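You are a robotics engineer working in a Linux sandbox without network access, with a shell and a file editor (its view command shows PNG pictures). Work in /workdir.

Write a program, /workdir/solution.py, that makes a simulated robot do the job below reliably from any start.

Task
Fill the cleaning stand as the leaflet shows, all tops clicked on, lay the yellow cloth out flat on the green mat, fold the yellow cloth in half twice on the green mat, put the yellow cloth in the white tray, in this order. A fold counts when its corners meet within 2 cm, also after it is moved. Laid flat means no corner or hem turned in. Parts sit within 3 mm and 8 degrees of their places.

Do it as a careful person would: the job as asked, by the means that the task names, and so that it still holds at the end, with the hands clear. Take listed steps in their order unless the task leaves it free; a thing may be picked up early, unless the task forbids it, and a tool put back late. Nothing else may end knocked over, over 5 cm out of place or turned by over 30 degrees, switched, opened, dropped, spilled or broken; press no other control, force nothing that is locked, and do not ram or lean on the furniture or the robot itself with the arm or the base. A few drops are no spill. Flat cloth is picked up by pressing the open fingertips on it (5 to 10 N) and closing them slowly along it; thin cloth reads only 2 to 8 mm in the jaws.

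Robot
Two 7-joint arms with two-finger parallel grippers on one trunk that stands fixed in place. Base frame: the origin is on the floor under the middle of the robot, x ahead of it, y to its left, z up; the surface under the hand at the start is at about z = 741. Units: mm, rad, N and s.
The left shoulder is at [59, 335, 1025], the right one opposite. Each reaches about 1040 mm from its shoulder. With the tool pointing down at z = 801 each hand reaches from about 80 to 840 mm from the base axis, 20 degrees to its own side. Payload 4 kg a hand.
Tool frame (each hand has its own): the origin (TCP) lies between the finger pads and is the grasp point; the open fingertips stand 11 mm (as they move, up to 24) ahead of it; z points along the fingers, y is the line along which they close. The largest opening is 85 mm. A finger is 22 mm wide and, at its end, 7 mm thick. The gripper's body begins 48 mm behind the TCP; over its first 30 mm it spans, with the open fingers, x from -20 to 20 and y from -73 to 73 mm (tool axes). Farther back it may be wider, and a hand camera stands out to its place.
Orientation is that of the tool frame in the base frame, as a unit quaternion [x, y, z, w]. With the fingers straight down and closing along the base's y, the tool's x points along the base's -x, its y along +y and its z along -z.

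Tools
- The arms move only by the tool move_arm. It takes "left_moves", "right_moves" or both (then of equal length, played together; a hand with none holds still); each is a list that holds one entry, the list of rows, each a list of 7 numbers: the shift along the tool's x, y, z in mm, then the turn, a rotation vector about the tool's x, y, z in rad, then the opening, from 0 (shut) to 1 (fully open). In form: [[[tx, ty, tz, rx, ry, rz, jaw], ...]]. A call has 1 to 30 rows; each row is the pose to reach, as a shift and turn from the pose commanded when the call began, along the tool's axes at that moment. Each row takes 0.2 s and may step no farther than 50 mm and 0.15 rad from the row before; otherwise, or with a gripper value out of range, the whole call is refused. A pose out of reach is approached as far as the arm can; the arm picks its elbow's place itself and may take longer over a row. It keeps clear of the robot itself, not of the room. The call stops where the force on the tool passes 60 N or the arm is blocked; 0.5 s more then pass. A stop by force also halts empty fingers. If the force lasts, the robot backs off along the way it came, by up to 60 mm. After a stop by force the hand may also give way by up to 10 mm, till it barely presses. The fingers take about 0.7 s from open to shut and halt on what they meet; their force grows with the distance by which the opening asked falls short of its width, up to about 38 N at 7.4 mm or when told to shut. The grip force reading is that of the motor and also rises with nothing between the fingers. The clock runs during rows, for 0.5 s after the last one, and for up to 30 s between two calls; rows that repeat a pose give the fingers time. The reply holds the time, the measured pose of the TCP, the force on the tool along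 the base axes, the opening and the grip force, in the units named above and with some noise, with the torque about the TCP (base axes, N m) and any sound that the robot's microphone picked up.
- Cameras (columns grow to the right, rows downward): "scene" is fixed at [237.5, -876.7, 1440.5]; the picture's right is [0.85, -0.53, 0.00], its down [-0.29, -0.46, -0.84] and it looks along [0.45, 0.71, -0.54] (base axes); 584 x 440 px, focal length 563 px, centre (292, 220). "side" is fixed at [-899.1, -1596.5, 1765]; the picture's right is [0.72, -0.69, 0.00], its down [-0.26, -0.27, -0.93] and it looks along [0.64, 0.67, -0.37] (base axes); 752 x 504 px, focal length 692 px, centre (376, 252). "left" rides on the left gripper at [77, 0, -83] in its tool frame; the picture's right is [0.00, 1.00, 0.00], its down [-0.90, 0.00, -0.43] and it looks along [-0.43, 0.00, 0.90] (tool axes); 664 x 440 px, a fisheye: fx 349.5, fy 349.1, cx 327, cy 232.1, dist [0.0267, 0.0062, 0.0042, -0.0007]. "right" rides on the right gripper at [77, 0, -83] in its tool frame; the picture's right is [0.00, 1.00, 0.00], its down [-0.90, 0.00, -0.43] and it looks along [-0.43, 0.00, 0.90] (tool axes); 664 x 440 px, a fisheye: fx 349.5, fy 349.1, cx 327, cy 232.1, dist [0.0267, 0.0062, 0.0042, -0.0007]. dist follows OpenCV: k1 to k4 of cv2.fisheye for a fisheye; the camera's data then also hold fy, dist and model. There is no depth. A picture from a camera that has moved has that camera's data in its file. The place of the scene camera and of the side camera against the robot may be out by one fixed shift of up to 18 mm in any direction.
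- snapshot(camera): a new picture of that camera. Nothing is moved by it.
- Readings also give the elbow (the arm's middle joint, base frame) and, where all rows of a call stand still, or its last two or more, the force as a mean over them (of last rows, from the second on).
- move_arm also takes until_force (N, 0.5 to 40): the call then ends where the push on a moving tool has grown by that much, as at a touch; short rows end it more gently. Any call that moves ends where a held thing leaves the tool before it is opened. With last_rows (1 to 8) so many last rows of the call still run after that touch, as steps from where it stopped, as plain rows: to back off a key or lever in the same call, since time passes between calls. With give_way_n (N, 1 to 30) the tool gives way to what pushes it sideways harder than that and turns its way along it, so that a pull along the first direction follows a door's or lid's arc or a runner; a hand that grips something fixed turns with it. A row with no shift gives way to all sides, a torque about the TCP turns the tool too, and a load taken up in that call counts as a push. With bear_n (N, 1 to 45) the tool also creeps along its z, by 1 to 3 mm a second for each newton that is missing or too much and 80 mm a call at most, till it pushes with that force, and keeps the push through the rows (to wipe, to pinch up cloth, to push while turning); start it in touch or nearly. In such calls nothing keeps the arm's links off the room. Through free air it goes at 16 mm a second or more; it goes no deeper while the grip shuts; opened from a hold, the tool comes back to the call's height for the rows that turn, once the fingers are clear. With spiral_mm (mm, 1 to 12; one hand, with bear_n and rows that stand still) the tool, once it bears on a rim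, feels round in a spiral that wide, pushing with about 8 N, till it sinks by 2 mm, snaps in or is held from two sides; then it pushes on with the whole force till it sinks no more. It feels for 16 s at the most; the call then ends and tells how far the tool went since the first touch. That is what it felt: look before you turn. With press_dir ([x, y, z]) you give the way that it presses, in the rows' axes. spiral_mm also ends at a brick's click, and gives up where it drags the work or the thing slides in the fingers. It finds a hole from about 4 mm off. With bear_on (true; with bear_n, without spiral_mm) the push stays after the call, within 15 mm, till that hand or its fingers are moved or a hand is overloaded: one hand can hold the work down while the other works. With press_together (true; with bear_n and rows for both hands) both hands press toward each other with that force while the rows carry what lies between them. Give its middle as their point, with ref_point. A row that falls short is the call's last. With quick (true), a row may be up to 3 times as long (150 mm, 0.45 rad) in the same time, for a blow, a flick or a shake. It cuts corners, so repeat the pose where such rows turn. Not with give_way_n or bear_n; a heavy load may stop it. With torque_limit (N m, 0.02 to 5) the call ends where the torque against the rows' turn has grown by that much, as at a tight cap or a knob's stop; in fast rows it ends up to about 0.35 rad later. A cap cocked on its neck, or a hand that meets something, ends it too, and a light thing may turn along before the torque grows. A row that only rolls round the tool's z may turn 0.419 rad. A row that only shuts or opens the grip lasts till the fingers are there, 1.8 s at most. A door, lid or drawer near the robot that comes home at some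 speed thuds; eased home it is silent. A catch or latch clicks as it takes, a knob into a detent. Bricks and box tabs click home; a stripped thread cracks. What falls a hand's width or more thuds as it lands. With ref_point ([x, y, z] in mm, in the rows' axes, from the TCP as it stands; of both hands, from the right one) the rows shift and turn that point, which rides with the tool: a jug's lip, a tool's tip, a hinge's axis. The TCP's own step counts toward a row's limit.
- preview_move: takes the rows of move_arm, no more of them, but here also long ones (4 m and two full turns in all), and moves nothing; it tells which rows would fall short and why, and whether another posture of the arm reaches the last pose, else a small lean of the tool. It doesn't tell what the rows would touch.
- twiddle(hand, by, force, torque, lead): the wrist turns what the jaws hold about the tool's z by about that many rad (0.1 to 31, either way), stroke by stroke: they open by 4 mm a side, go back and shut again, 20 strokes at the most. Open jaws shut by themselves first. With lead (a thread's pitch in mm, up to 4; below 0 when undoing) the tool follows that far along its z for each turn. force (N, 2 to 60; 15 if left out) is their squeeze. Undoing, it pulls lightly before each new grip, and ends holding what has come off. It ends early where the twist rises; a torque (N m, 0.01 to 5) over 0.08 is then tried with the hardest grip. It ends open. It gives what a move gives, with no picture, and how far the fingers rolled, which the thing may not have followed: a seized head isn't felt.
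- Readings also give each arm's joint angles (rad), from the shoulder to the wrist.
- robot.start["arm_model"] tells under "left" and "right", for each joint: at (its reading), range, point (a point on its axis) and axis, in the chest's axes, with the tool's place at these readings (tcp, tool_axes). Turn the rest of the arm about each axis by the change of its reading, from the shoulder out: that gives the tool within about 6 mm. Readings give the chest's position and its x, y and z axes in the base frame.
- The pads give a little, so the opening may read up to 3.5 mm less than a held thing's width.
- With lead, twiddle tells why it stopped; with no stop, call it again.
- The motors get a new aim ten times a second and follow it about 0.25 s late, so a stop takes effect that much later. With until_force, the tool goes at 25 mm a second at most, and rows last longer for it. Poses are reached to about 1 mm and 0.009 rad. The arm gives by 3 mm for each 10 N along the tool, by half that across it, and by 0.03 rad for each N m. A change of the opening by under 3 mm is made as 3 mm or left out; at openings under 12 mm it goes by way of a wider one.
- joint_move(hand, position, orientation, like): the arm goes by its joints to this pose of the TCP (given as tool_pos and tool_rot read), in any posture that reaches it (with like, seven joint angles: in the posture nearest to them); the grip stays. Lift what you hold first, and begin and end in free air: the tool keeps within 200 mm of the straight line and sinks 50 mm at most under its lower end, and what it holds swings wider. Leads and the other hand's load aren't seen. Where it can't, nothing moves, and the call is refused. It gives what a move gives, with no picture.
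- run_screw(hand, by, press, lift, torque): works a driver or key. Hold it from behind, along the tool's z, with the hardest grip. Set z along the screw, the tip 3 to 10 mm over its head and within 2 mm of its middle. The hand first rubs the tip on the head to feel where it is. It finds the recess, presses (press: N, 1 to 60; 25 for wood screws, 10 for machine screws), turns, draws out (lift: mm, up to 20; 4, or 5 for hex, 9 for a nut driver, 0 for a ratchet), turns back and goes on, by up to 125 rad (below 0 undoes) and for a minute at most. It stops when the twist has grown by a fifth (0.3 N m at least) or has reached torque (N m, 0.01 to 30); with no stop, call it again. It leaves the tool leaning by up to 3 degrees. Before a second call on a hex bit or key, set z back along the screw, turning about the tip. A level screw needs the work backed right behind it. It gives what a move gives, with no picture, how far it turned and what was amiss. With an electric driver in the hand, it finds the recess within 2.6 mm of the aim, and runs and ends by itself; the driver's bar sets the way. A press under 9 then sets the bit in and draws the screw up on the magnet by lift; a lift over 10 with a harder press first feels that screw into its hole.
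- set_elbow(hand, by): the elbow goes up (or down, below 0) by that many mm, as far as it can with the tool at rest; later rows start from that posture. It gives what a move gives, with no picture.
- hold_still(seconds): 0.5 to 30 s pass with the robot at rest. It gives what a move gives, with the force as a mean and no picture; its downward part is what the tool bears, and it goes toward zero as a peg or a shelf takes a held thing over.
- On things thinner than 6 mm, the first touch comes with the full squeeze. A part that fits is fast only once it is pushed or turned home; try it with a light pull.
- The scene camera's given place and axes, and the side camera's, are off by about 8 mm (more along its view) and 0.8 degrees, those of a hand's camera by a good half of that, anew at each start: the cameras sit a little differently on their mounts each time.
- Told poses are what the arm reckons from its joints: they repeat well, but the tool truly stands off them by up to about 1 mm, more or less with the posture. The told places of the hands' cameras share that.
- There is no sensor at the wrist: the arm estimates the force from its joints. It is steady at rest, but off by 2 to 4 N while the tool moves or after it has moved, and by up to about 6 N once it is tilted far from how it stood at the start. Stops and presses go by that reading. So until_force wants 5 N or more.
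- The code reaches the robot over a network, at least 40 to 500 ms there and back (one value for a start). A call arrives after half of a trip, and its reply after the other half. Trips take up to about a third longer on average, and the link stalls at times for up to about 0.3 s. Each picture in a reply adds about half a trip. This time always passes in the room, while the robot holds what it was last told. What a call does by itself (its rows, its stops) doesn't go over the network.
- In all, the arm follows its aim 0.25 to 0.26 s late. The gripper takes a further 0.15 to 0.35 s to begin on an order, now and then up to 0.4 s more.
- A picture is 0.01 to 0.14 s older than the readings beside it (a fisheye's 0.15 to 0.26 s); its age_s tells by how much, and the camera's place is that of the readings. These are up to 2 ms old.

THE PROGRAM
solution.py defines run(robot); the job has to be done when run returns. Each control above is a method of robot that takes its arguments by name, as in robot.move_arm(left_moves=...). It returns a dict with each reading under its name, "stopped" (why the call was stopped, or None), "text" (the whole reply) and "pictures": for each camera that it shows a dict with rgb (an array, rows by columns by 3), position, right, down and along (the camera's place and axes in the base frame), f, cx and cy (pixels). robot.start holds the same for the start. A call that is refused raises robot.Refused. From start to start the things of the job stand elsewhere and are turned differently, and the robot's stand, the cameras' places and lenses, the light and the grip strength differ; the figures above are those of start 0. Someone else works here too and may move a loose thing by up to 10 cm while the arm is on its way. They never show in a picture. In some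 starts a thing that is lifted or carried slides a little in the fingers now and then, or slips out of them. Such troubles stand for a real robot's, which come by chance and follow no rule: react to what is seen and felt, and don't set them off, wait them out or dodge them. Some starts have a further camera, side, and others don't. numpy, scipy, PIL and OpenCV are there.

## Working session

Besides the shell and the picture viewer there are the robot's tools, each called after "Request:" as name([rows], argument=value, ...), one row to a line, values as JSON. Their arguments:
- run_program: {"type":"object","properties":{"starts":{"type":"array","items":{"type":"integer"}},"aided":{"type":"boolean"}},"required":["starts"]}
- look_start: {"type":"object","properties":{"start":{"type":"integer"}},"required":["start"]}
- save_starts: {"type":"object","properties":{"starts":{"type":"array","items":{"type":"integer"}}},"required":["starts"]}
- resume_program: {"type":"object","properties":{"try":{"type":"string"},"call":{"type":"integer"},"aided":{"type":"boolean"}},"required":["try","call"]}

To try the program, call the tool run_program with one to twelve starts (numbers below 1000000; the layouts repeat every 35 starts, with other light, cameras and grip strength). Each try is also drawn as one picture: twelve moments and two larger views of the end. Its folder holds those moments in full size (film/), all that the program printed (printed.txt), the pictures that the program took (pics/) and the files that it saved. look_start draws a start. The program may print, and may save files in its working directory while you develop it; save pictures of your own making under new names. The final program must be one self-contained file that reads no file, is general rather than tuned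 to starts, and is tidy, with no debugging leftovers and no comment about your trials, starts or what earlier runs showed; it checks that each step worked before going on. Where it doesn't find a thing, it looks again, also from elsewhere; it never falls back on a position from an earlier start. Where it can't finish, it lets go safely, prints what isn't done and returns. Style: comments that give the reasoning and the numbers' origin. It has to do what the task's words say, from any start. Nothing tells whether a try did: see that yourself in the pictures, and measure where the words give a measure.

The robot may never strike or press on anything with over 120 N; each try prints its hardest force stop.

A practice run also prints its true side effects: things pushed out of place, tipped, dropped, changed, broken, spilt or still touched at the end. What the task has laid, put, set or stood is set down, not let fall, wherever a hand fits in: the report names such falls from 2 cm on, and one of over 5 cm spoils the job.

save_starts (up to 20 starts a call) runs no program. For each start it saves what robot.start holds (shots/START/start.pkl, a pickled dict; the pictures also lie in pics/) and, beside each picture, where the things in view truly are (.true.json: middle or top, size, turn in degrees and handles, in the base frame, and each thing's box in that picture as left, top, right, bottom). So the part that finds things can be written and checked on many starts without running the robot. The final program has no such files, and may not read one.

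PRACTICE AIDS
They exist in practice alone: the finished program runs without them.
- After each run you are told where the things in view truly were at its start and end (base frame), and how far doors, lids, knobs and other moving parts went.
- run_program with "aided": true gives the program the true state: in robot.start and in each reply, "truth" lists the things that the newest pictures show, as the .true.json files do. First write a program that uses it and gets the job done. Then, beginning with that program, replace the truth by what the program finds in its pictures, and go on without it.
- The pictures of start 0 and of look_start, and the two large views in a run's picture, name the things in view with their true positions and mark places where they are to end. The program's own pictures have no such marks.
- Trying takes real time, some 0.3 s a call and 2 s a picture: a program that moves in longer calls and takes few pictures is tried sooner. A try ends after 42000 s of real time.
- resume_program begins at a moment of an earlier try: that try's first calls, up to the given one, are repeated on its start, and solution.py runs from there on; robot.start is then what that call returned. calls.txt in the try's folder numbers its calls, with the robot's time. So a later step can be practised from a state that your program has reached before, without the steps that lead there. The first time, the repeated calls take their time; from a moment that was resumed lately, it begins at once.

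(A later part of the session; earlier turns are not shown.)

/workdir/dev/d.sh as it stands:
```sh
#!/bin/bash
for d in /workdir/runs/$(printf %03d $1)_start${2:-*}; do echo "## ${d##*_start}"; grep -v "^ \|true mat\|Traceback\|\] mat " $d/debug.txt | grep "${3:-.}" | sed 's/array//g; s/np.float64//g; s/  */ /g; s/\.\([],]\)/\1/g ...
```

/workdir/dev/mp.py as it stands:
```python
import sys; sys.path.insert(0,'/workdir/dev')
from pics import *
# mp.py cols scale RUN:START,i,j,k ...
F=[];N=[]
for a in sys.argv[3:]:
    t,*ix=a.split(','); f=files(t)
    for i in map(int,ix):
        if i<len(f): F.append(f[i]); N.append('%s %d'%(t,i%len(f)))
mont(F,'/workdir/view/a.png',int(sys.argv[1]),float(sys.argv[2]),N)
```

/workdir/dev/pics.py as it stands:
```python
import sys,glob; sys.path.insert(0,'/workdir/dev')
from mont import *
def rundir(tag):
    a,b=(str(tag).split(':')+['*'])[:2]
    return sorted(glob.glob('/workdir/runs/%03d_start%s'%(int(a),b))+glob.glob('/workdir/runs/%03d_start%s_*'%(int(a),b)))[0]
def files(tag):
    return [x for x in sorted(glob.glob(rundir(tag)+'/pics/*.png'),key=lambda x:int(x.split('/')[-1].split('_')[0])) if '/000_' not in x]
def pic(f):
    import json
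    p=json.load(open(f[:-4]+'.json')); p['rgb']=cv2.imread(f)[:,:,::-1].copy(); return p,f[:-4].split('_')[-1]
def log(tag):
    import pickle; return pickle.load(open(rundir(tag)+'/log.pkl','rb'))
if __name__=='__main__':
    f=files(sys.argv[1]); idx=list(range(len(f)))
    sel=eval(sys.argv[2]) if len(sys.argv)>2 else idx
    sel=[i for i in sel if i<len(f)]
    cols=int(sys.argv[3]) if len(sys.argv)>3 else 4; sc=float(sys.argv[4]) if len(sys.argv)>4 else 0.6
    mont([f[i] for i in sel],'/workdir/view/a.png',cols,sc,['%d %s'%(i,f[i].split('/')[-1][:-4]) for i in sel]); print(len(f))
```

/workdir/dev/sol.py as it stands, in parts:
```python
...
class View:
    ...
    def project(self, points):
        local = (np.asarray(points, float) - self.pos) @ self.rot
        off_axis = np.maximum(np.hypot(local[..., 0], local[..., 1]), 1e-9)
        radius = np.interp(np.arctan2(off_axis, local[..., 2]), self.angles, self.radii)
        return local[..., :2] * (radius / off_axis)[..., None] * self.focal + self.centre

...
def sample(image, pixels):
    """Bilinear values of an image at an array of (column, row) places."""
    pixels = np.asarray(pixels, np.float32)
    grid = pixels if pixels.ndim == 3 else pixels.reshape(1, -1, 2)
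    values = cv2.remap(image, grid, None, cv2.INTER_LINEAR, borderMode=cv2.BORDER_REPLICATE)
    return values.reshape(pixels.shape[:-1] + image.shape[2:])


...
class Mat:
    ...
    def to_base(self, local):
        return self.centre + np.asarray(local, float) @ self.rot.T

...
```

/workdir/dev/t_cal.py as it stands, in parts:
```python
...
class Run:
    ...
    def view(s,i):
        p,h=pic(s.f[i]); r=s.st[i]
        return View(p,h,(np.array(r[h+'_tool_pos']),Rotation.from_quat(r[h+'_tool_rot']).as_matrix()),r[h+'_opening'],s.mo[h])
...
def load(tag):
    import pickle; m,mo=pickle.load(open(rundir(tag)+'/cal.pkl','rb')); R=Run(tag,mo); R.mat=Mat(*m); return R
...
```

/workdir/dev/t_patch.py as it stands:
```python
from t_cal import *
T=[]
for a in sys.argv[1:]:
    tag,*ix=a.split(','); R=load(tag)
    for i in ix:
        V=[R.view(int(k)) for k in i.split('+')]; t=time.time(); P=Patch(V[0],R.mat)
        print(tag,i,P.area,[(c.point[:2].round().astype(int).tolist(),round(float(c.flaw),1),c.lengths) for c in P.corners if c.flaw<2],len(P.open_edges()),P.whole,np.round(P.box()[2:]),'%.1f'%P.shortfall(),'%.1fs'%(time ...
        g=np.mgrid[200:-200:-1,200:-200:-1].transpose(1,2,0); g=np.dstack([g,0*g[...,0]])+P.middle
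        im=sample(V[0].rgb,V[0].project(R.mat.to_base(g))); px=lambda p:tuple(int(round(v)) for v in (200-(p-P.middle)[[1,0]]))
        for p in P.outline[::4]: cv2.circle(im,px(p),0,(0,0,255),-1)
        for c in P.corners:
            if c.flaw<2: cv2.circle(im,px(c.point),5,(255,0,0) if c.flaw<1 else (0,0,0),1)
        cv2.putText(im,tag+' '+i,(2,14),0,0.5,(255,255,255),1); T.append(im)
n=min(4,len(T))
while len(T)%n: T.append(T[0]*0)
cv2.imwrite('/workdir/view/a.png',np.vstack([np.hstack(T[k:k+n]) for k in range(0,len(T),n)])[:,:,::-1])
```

Request:
run_program(starts=[0,3,24,25], aided=true)

```text
start 0: the program ran to its end; ended at 253 s after 99 calls; force stops 0; side effects: none; picture: runs/020_start0/film.png
truly, at the start (base frame, mm): screen spray bottle middle [447.0, 433.0, 783.0], turned -11.0 degrees; dust blower bulb middle [584.0, 410.0, 780.0], turned -148.0 degrees; glue remover bottle middle [454.0, 357.0, 773.0], turned -65.0 degrees; swab tube middle [455.0, 510.0, 776.0], turned -33.0 degrees; lens brush middle [438.0, 301.0, 774.0], turned -79.0 degrees; spray cap middle [518.0, 258.0, 752.0], turned 13.0 degrees; blower nozzle middle [590.0, 303.0, 747.0], turned -52.0 degrees; dropper cap middle [519.0, 337.0, 748.0], turned -89.0 degrees; swab cap middle [444.0, 252.0, 748.0], turned 75.0 degrees; yellow cloth middle [495.0, -374.0, 758.0], its own corners [[580.0, -338.0, 740.0], [553.0, -418.0, 740.0], [424.0, -395.0, 740.0], [416.0, -272.0, 740.0]], 29% lying open; green mat top [586.0, 11.0, 741.0], turned -93.0 degrees; tray top [771.0, -354.0, 743.0], turned -55.0 degrees; cleaning stand middle [675.0, 336.0, 754.0], turned -93.0 degrees
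truly, at the end (base frame, mm): screen spray bottle middle [447.0, 433.0, 783.0], turned -11.0 degrees; dust blower bulb middle [584.0, 410.0, 780.0], turned -148.0 degrees; glue remover bottle middle [454.0, 357.0, 773.0], turned -65.0 degrees; swab tube middle [455.0, 510.0, 776.0], turned -33.0 degrees; lens brush middle [438.0, 301.0, 774.0], turned -79.0 degrees; spray cap middle [518.0, 258.0, 752.0], turned 13.0 degrees; blower nozzle middle [590.0, 303.0, 747.0], turned -52.0 degrees; dropper cap middle [519.0, 337.0, 748.0], turned -89.0 degrees; swab cap middle [444.0, 252.0, 748.0], turned 75.0 degrees; yellow cloth middle [572.0, -14.0, 760.0], its own corners [[460.0, 61.0, 742.0], [516.0, 38.0, 746.0], [613.0, -129.0, 745.0], [492.0, 27.0, 742.0]], 26% lying open; green mat top [586.0, 11.0, 741.0], turned -93.0 degrees; tray top [771.0, -354.0, 743.0], turned -55.0 degrees
truly, parts that move: teal mailer left inner wall turns from 90 (shut) to 0 (open) degrees: 0 at the start, 0 to 0 on the way, 0 at the end; teal mailer left wall top turns from 90 (shut) to 0 (open) degrees: 0 at the start, 0 to 0 on the way, 0 at the end; teal mailer left front ear turns from 90 (shut) to 0 (open) degrees: -0 at the start, -0 to -0 on the way, -0 at the end; teal mailer left outer wall turns from 90 (shut) to 0 (open) degrees: 0 at the start, 0 to 0 on the way, 0 at the end
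path>.Trouble: stopped in row 22 (right hand): the held thing left the tool; the commanded pose is now the measured one

real 391 s;

start 3: the program ran to its end; ended at 483 s after 184 calls; force stops 0; side effects: cl cloth is still touched; picture: runs/020_start3/film.png
truly, at the start (base frame, mm): screen spray bottle middle [626.0, 523.0, 776.0], turned -57.0 degrees; dust blower bulb middle [513.0, 400.0, 772.0], turned -139.0 degrees; glue remover bottle middle [613.0, 465.0, 766.0], turned -98.0 degrees; swab tube middle [442.0, 405.0, 769.0], turned -31.0 degrees; lens brush middle [594.0, 351.0, 766.0], turned -121.0 degrees; spray cap middle [433.0, 309.0, 745.0], turned 65.0 degrees; blower nozzle middle [508.0, 323.0, 740.0], turned 141.0 degrees; dropper cap middle [546.0, 504.0, 740.0], turned -163.0 degrees; swab cap middle [587.0, 278.0, 741.0], turned 51.0 degrees; yellow cloth middle [577.0, -286.0, 751.0], its own corners [[658.0, -273.0, 733.0], [633.0, -355.0, 739.0], [512.0, -277.0, 733.0], [597.0, -187.0, 733.0]], 26% lying open; green mat top [669.0, 61.0, 734.0], turned -85.0 degrees; tray top [875.0, -299.0, 736.0], turned -96.0 degrees; cleaning stand middle [708.0, 397.0, 747.0], turned -85.0 degrees
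truly, at the end (base frame, mm): screen spray bottle middle [626.0, 523.0, 776.0], turned -57.0 degrees; dust blower bulb middle [513.0, 400.0, 772.0], turned -139.0 degrees; glue remover bottle middle [613.0, 465.0, 766.0], turned -98.0 degrees; swab tube middle [442.0, 405.0, 769.0], turned -31.0 degrees; lens brush middle [594.0, 351.0, 766.0], turned -121.0 degrees; spray cap middle [433.0, 309.0, 745.0], turned 65.0 degrees; blower nozzle middle [508.0, 323.0, 740.0], turned 141.0 degrees; swab cap middle [587.0, 278.0, 741.0], turned 51.0 degrees; yellow cloth middle [701.0, 20.0, 742.0], its own corners [[701.0, 209.0, 745.0], [705.0, 102.0, 735.0], [735.0, -163.0, 737.0], [602.0, -35.0, 735.0]], 43% lying open; green mat top [669.0, 61.0, 734.0], turned -85.0 degrees; tray top [875.0, -299.0, 736.0], turned -96.0 degrees; white tray middle [875.0, -299.0, 744.0], turned -96.0 degrees; leaflet middle [1016.0, 189.0, 865.0], turned -84.0 degrees; teal mailer left inner wall middle [664.0, -554.0, 733.0], turned to 0.0 degrees (shut 90.0, open 0.0)
truly, parts that move: teal mailer left front ear turns from 90 (shut) to 0 (open) degrees: -0 at the start, -0 to -0 on the way, -0 at the end; teal mailer left inner wall turns from 90 (shut) to 0 (open) degrees: 0 at the start, 0 to 0 on the way, 0 at the end; teal mailer left wall top turns from 90 (shut) to 0 (open) degrees: 0 at the start, 0 to 0 on the way, 0 at the end; teal mailer left outer wall turns from 90 (shut) to 0 (open) degrees: 0 at the start, 0 to 0 on the way, 0 at the end
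 in check_hold
    raise Trouble("the cloth is not in the fingers")
<run_path>.Trouble: the cloth is not in the fingers

real 1126 s;

start 24: the program ran to its end; ended at 193 s after 73 calls; force stops 0; side effects: cl cloth is still touched; picture: runs/020_start24/film.png
truly, at the start (base frame, mm): screen spray bottle middle [530.0, 151.0, 780.0], turned 128.0 degrees; dust blower bulb middle [614.0, 171.0, 777.0], turned 180.0 degrees; glue remover bottle middle [645.0, 286.0, 770.0], turned 166.0 degrees; swab tube middle [469.0, 323.0, 773.0], turned -176.0 degrees; lens brush middle [596.0, 236.0, 771.0], turned -65.0 degrees; spray cap middle [544.0, 293.0, 749.0], turned 157.0 degrees; blower nozzle middle [575.0, 373.0, 744.0], turned -50.0 degrees; dropper cap middle [492.0, 240.0, 745.0], turned -107.0 degrees; swab cap middle [495.0, 368.0, 745.0], turned 27.0 degrees; yellow cloth middle [502.0, -446.0, 753.0], its own corners [[588.0, -444.0, 737.0], [538.0, -512.0, 737.0], [429.0, -439.0, 737.0], [463.0, -324.0, 737.0]], 30% lying open; green mat top [624.0, -89.0, 738.0], turned -94.0 degrees; tray top [759.0, -468.0, 740.0], turned -88.0 degrees; cleaning stand middle [718.0, 235.0, 751.0], turned -94.0 degrees
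truly, at the end (base frame, mm): screen spray bottle middle [530.0, 151.0, 780.0], turned 128.0 degrees; dust blower bulb middle [614.0, 171.0, 777.0], turned 180.0 degrees; glue remover bottle middle [645.0, 286.0, 770.0], turned 166.0 degrees; swab tube middle [469.0, 323.0, 773.0], turned -176.0 degrees; lens brush middle [596.0, 236.0, 771.0], turned -65.0 degrees; spray cap middle [544.0, 293.0, 749.0], turned 157.0 degrees; blower nozzle middle [575.0, 373.0, 744.0], turned -50.0 degrees; dropper cap middle [492.0, 240.0, 745.0], turned -107.0 degrees; swab cap middle [495.0, 368.0, 745.0], turned 27.0 degrees; yellow cloth middle [492.0, -344.0, 751.0], its own corners [[532.0, -333.0, 737.0], [493.0, -191.0, 742.0], [476.0, -268.0, 753.0], [476.0, -455.0, 764.0]], 45% lying open; green mat top [624.0, -89.0, 738.0], turned -94.0 degrees; tray top [759.0, -468.0, 740.0], turned -88.0 degrees; teal mailer left inner wall middle [515.0, -694.0, 738.0], turned to 0.0 degrees (shut 90.0, open 0.0); teal mailer left wall top middle [512.0, -731.0, 738.0], turned to 0.0 degrees (shut 90.0, open 0.0); white tray middle [759.0, -468.0, 749.0], turned -88.0 degrees; teal mailer left outer wall middle [509.0, -769.0, 738.0], turned to 0.0 degrees (shut 90.0, open 0.0)
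truly, parts that move: teal mailer left inner wall turns from 90 (shut) to 0 (open) degrees: 0 at the start, 0 to 0 on the way, 0 at the end; teal mailer left wall top turns from 90 (shut) to 0 (open) degrees: 0 at the start, 0 to 0 on the way, 0 at the end; teal mailer left front ear turns from 90 (shut) to 0 (open) degrees: -0 at the start, -0 to -0 on the way, -0 at the end; teal mailer left outer wall turns from 90 (shut) to 0 (open) degrees: 0 at the start, 0 to 0 on the way, 0 at the end; teal mailer left back ear turns from 90 (shut) to 0 (open) degrees: 0 at the start, 0 to 0 on the way, 0 at the end; teal mailer left lid wing turns from 90 (shut) to 0 (open) degrees: 0 at the start, 0 to 0 on the way, 0 at the end
, line 1609, in pinch_pose
    raise Trouble("the cloth is out of reach")
<run_path>.Trouble: the cloth is out of reach

real 208 s;

start 25: the program ran to its end; ended at 194 s after 80 calls; force stops 0; side effects: cl cloth is still touched; picture: runs/020_start25/film.png
truly, at the start (base frame, mm): screen spray bottle middle [577.0, 452.0, 791.0], turned -69.0 degrees; dust blower bulb middle [643.0, 503.0, 787.0], turned 159.0 degrees; glue remover bottle middle [581.0, 504.0, 781.0], turned -66.0 degrees; swab tube middle [596.0, 287.0, 784.0], turned 99.0 degrees; lens brush middle [640.0, 390.0, 781.0], turned -78.0 degrees; spray cap middle [508.0, 492.0, 760.0], turned 171.0 degrees; blower nozzle middle [546.0, 401.0, 755.0], turned -166.0 degrees; dropper cap middle [543.0, 294.0, 755.0], turned 41.0 degrees; swab cap middle [674.0, 428.0, 756.0], turned -74.0 degrees; yellow cloth middle [638.0, -362.0, 766.0], its own corners [[722.0, -338.0, 748.0], [688.0, -415.0, 749.0], [544.0, -385.0, 754.0], [566.0, -260.0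, 748.0]], 27% lying open; green mat top [699.0, 51.0, 749.0], turned -86.0 degrees; tray top [1023.0, -204.0, 751.0], turned -110.0 degrees; cleaning stand middle [746.0, 385.0, 762.0], turned -86.0 degrees
truly, at the end (base frame, mm): screen spray bottle middle [577.0, 452.0, 791.0], turned -69.0 degrees; dust blower bulb middle [643.0, 503.0, 787.0], turned 159.0 degrees; glue remover bottle middle [581.0, 504.0, 781.0], turned -66.0 degrees; swab tube middle [596.0, 287.0, 784.0], turned 99.0 degrees; lens brush middle [640.0, 390.0, 781.0], turned -78.0 degrees; spray cap middle [508.0, 492.0, 760.0], turned 171.0 degrees; blower nozzle middle [546.0, 401.0, 755.0], turned -166.0 degrees; dropper cap middle [543.0, 294.0, 755.0], turned 41.0 degrees; swab cap middle [674.0, 428.0, 756.0], turned -74.0 degrees; yellow cloth middle [613.0, -237.0, 765.0], its own corners [[553.0, -296.0, 748.0], [621.0, -378.0, 766.0], [561.0, -241.0, 748.0], [640.0, -53.0, 753.0]], 35% lying open; green mat top [699.0, 51.0, 749.0], turned -86.0 degrees; tray top [1023.0, -204.0, 751.0], turned -110.0 degrees; teal mailer left inner wall middle [679.0, -564.0, 748.0], turned to 0.0 degrees (shut 90.0, open 0.0); teal mailer left wall top middle [682.0, -601.0, 748.0], turned to 0.0 degrees (shut 90.0, open 0.0); teal mailer left outer wall middle [685.0, -639.0, 748.0], turned to 0.0 degrees (shut 90.0, open 0.0); teal mailer left front ear middle [586.0, -654.0, 748.0], turned to -0.0 degrees (shut 90.0, open 0.0)
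truly, parts that move: teal mailer left front ear turns from 90 (shut) to 0 (open) degrees: -0 at the start, -0 to -0 on the way, -0 at the end; teal mailer left inner wall turns from 90 (shut) to 0 (open) degrees: 0 at the start, 0 to 0 on the way, 0 at the end; teal mailer left wall top turns from 90 (shut) to 0 (open) degrees: 0 at the start, 0 to 0 on the way, 0 at the end; teal mailer left outer wall turns from 90 (shut) to 0 (open) degrees: 0 at the start, 0 to 0 on the way, 0 at the end; teal mailer left back ear turns from 90 (shut) to 0 (open) degrees: 0 at the start, 0 to 0 on the way, 0 at the end
 in check_hold
    raise Trouble("the cloth is not in the fingers")
<run_path>.Trouble: the cloth is not in the fingers

real 305 s;
```

```bash
cd /workdir && dev/d.sh 20 '*' . 190 | grep -v "CLOTH hang\|Trouble:"
```

```text
## 0
[59|p15] patch True 0.29 box [187. 193] 69.4 [([-157, -479], 0.5, [97, 142]), ([11, -348], 1.0, [102, 52]), ([-156, -287], 1.2, [42, 72])]
[59|p15] CLOTH [[14, -348, -1], [-8, -429, -1], [-138, -414, -1], [-154, -292, -1]] 0.29 t 135.2
[59|p15] ===== 0 135.2
[63|p16] still 4.601190476190476 168
[64|p16] felt right [-135.23 -454.21 0.11] [2.2 0.4 0.4] [0.3 0. 2.4] pitch 0.00
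[65|p16] pinched ('right', 2.0, (1.0))
[73|p19] patch True 0.39 box [176. 301] 86.1 [([-15, -163], 0.9, [112, 277]), ([-192, -284], 1.4, [72, 42]), ([-194, -130], 1.8, [127, 137]), ([-148, -441], 1.9, [47, 62])]
[73|p19] CLOTH [[-130, -181, 1], [-25, -163, 1], [-120, -345, -1], [-193, -284, -1]] 0.36 t 172.3
[77|p20] still 1.8275862068965518 174
[78|p20] felt left [ -43.72 -177.77 1.99] [0.6 0.9 0.2] [ 1.2 -0.6 0.6] pitch 0.00
[79|p20] pinched ('left', 2.4, (3.0))
[82|p21] abreast 121.49449914588693 [ 1.8 -7. -0.3] [0.9 5.9 1.2]
[91|p23] patch True 0.52 box [192. 302] 80.7 [([-129, 71], 0.5, [152, 187]), ([60, 108], 1.3, [42, 162]), ([94, -191], 1.6, [127, 67]), ([52, 119], 1.9, [182, 42])]
[91|p23] CLOTH [[-131, 69, 1], [45, 111, 5], [37, -151, 6], [-101, -77, 15]] 0.51 t 229.9
[91|p23] ===== 0 229.9
[95|p24] still 0.5443786982248521 169
[96|p24] felt right [-101.51 54.89 1.29] [ 1.4 0.7 -0.1] [ 2.3 -1.5 2.2] pitch 0.00
[97|p24] pinched ('right', 1.2, (2.2))
## 24
[59|p15] patch True 0.29 box [187. 190] 70.3 [([-142, -248], 0.5, [57, 62]), ([-205, -426], 0.9, [102, 132])]
[59|p15] CLOTH [[-9, -355, -1], [-54, -427, -1], [-168, -362, -1], [-143, -245, -1]] 0.3 t 148.3
[59|p15] ===== 0 148.3
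[63|p16] still 1.5481927710843373 166
[64|p16] felt right [-144.9 -278.87 -0.81] [-0.4 -1.6 0.3] [ 0.2 -0.4 1.4] pitch 0.00
[65|p16] pinched ('right', 4.6, (-0.1))
[73|p19] patch True 0.49 box [201. 322] 112.7 [([-124, -110], 0.5, [177, 117]), ([-69, -446], 1.8, [182, 42])]
[73|p19] CLOTH [[-73, -249, -1], [-123, -110, 4], [-134, -188, 15], [-120, -375, 26]] 0.45 t 192.4
[73|p19] tip [-123.38 -113.19 0. ] 0.48851978858144235 [177, 117] 295.79516564088937
## 25
[59|p15] patch True 0.27 box [194. 175] 50.7 [([-25, -485], 1.1, [47, 47])]
[59|p15] CLOTH [[-5, -389, 0], [-44, -463, 1], [-185, -423, 6], [-155, -300, 0]] 0.27 t 131.5
[59|p15] ===== 0 131.5
[63|p16] still 7.849162011173185 179
[64|p16] felt right [ -31.19 -450.48 2.67] [-0.4 -2.5 0.6] [ 1. -0.9 2. ] pitch 0.00
[65|p16] pinched ('right', 4.3, (4.8))
[73|p19] patch True 0.42 box [152. 361] 87.2 [([-66, -94], 1.3, [77, 42]), ([-31, -115], 1.6, [42, 212]), ([-75, -460], 1.8, [67, 42])]
[73|p19] CLOTH [[-169, -335, 0], [-108, -421, 18], [-155, -284, 0], [-66, -98, 2]] 0.37 t 174.2
[73|p19] tip [-64.99 -99.36 0. ] 1.341287952482742 [77, 42] 315.3892428345925
[77|p20] still 0.562962962962963 135
[78|p20] felt left [ -96.17 -187.29 1.61] [-0.8 -1.1 0.3] [-0.4 -1.1 2.9] pitch -0.20
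[79|p20] pinched ('left', 0.9, (2.3))
## 3
[59|p15] patch True 0.25 box [182. 175] 60.2 [([-238, -354], 1.1, [97, 62]), ([-51, -408], 2.0, [62, 42])]
[59|p15] CLOTH [[-41, -331, -1], [-73, -411, 5], [-187, -322, -1], [-94, -240, -1]] 0.26 t 131.4
[59|p15] ===== 0 131.4
[63|p16] still 3.522727272727273 132
[64|p16] felt right [-202.12 -343.74 -0.18] [ 0.1 -0.7 -0.4] [0.7 0.2 2.2] pitch 0.00
[65|p16] pinched ('right', 7.1, (0.8))
[73|p19] patch True 0.27 box [107. 320] 51.9 [([-160, -287], 1.6, [152, 57])]
[73|p19] CLOTH [[-96, -123, 1], [-71, -143, 7], [-117, -391, -1], [-138, -302, 0]] 0.27 t 173.5
[73|p19] tip [ -97.01 -125.41 0. ] 3.5376110612178002 [42, 42] 283.32410041966506
[81|p21] patch True 0.33 box [140. 321] 63.9 [([-77, -118], 1.1, [87, 62]), ([-175, -274], 1.7, [67, 42]), ([-139, -175], 1.8, [42, 72])]
[81|p21] CLOTH [[-77, -126, 1], [-36, -196, 1], [-128, -389, -1], [-172, -265, 15]] 0.33 t 199.5
[81|p21] tip [ -79.96 -122.07 0. ] 1.1202160399495693 [87, 62] 288.0326155631341
[85|p22] still 1.448051948051948 154
[86|p22] felt left [-113.2 -183.45 2.08] [0.5 0.6 0.7] [-0.4 -0.3 2.9] pitch 0.00
[87|p22] pinched ('left', 5.2, (3.5))
[90|p23] abreast 109.74863188944948 [-1.4 -1.7 -0.5] [1.4 1.6 0.2]
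[97|p25] patch True 0.35 box [173. 346] 128.8 [([-97, -90], 0.7, [227, 107])]
[97|p25] CLOTH [[61, 138, 14], [40, 49, 1], [-12, -161, 3], [-94, -88, 1]] 0.34 t 238.2
[97|p25] tip [ 62.65 125.55 0. ] 2.8045772873741432 [282, 289] 299.2134493978809
[106|p27] patch True 0.24 box [101. 303] 49.1 [([-169, -121], 1.6, [77, 47])]
[106|p27] CLOTH [[-168, -128, 9], [-203, -190, 23], [-105, -381, -1], [-150, -281, -1]] 0.24 t 265.4
[106|p27] tip [-168.08 -131.05 0. ] 1.625404042741606 [77, 47] 285.56483956074084
[118|p29] patch True 0.27 box [108. 311] 43.5 [([-112, -423], 1.0, [47, 127]), ([-71, -410], 2.0, [77, 42])]
[118|p29] CLOTH [[-115, -109, 4], [-102, -155, 30], [-106, -374, 0], [-124, -262, -1]] 0.28 t 294.7
[118|p29] ===== 0 294.7
[122|p30] still 4.126373626373627 182
[123|p30] felt right [ -99.18 -392.55 1.09] [ 1.3 -0.3 -1.4] [0.3 2.5 0.7] pitch 0.00
[124|p30] pinched ('right', 2.4, (1.5))
[132|p33] patch True 0.35 box [139. 344] 69.9 []
[132|p33] CLOTH [[-168, -118, 5], [-126, -170, 20], [-114, -407, -1], [-152, -302, -1]] 0.34 t 333.3
[132|p33] tip [-168.73 -120.55 0. ] 2.2821001190497676 [42, 42] 294.6656002447495
[141|p35] patch False 0.34 box [120. 304] 41.2 [([-77, -433], 1.8, [67, 42])]
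[141|p35] CLOTH [[-188, -148, 4], [-158, -191, 24], [-49, -371, -1], [-94, -283, 0]] 0.31 t 361.5
[141|p35] tip [-190.32 -150.27 0. ] 2.257447587820804 [42, 42] 274.6669599051703
[149|p37] patch True 0.35 box [118. 332] 39.9 [([-73, -447], 1.3, [57, 52]), ([-158, -117], 1.8, [52, 77])]
[149|p37] CLOTH [[-157, -123, 1], [-123, -176, 31], [-78, -412, -1], [-114, -277, 10]] 0.33 t 387.8
[149|p37] tip [-160.84 -126.02 0. ] 1.7823073932762383 [52, 77] 289.50250941849396
[157|p39] patch True 0.31 box [106. 356] 49.8 [([-116, -91], 1.4, [92, 42]), ([-84, -451], 1.6, [87, 42]), ([-87, -108], 2.0, [42, 289])]
[157|p39] CLOTH [[-114, -96, 1], [-81, -181, 1], [-97, -415, -1], [-138, -289, -1]] 0.31 t 414.1
[157|p39] tip [-115.26 -98.12 0. ] 1.3611510406477667 [92, 42] 313.51216157773086
[161|p40] still 3.08974358974359 156
[162|p40] felt left [-139.02 -167.09 2.09] [-0.7 -0.5 -0.3] [-1.7 -0.1 0.7] pitch 0.00
[163|p40] pinched ('left', 8.0, (3.2))
[166|p41] abreast 120.57897242538861 [-0.6 -4.3 0.2] [ 0.9 0.8 -0.9]
[177|p43] patch True 0.43 box [164. 378] 102.0 [([44, -233], 1.4, [42, 52]), ([88, -223], 2.0, [47, 42])]
[177|p43] CLOTH [[46, 147, 10], [39, 39, 1], [39, -224, 15], [-75, -89, 1]] 0.43 t 465.3
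[177|p43] ===== 0 465.3
[181|p44] still 5.4950495049504955 202
[182|p44] felt right [ 61.98 -205.41 2.22] [-0.2 -0.2 -0.8] [0.6 0.3 2.7] pitch 0.00
[183|p44] pinched ('right', 0.0, (2.7))
```

```bash
cd /workdir/dev && python3 t_patch.py 20:0,14,18,22 20:24,14,18 20:25,14,18 20:3,14,18,20,24,26,32,38,42 >/dev/null; python3 -c "
import cv2
im=cv2.imread('/workdir/view/a.png'); cv2.imwrite('/workdir/view/b.png',cv2.resize(im,None,fx=0.8,fy=0.8,interpolation=cv2.INTER_AREA))"; python3 mp.py 4 0.55 20:0,16,20,24,17 20:25,16,20 20:3,16,22,30,44,17,25
```

```text
(no output)
```

View /workdir/view/b.png

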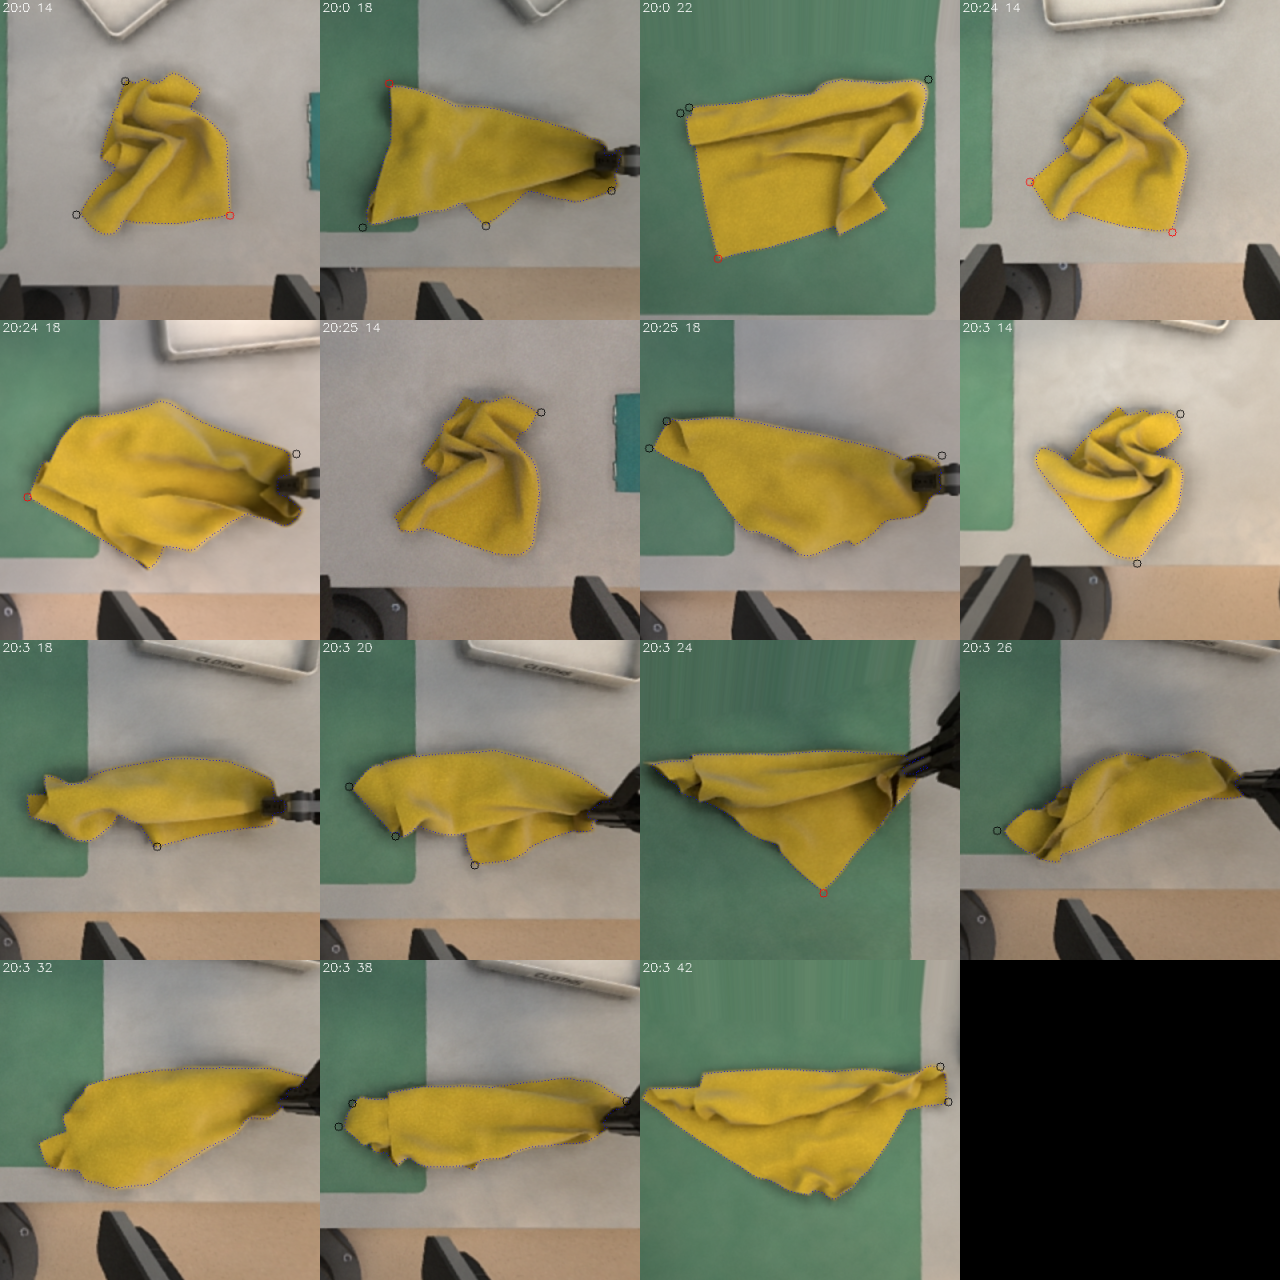

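View /workdir/view/a.png

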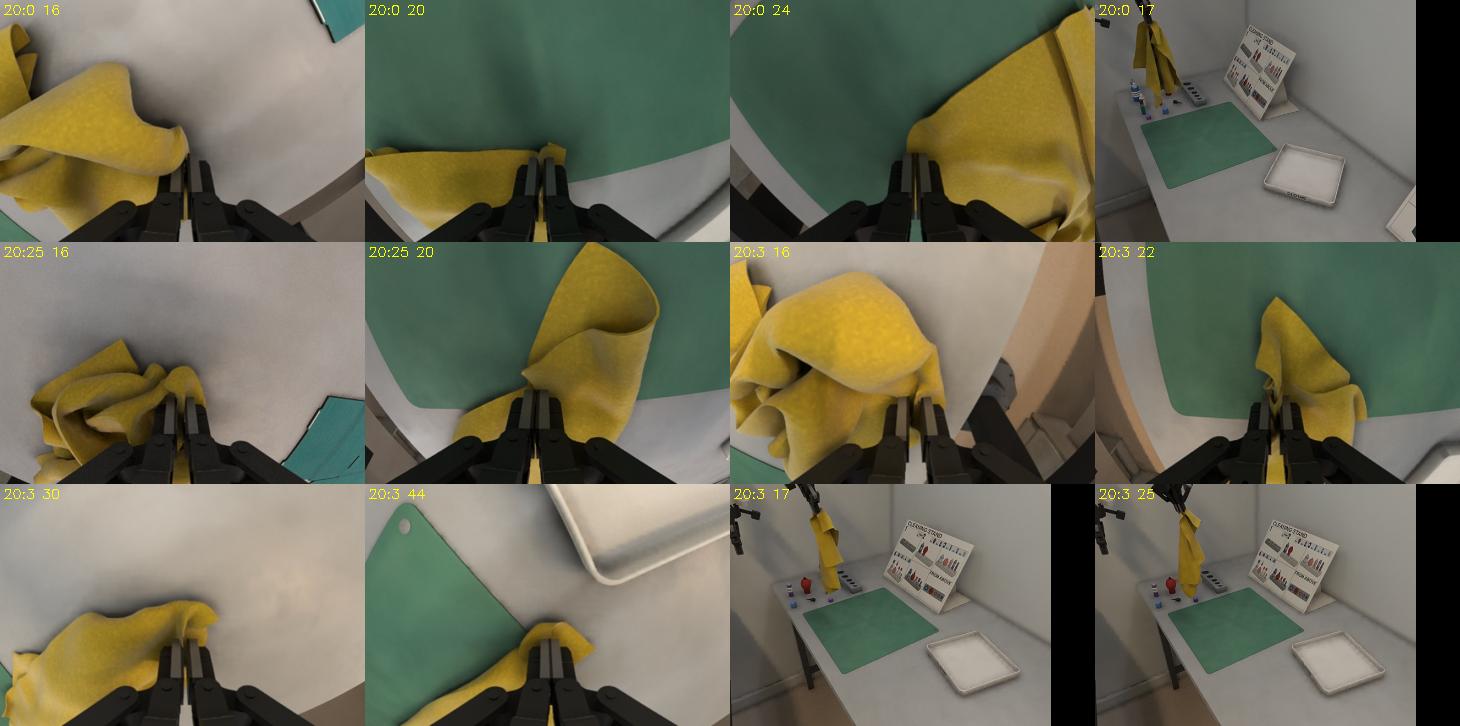

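```bash
cd /workdir/dev && python3 - <<'P'
from t_cal import *
def top(tag,i,c,r=110,k=2.2):
    R=load(tag); v=R.view(i); n=int(r*k); g=np.mgrid[n:-n:-1,n:-n:-1].transpose(1,2,0)/k; g=np.dstack([g,0*g[...,0]])+[*c,0]
    return sample(v.rgb,v.project(R.mat.to_base(g)))[:,:,::-1]
A=np.hstack([top('20:3',42,(-10,-60)),top('20:3',26,(-140,-190)),top('20:3',39,(-115,-170))])
f=files('20:3'); g=files('20:0')
B=np.hstack([cv2.resize(cv2.imread(x)[0:220,a:a+110],(242,484),interpolation=cv2.INTER_CUBIC) for x,a in ((f[17],120),(f[25],110),(f[31],110),(f[33],110),(f[37],110),(g[17],50))])
cv2.imwrite('/workdir/view/a.png',np.vstack([A,B]))
P
```

```text
(no output)
```

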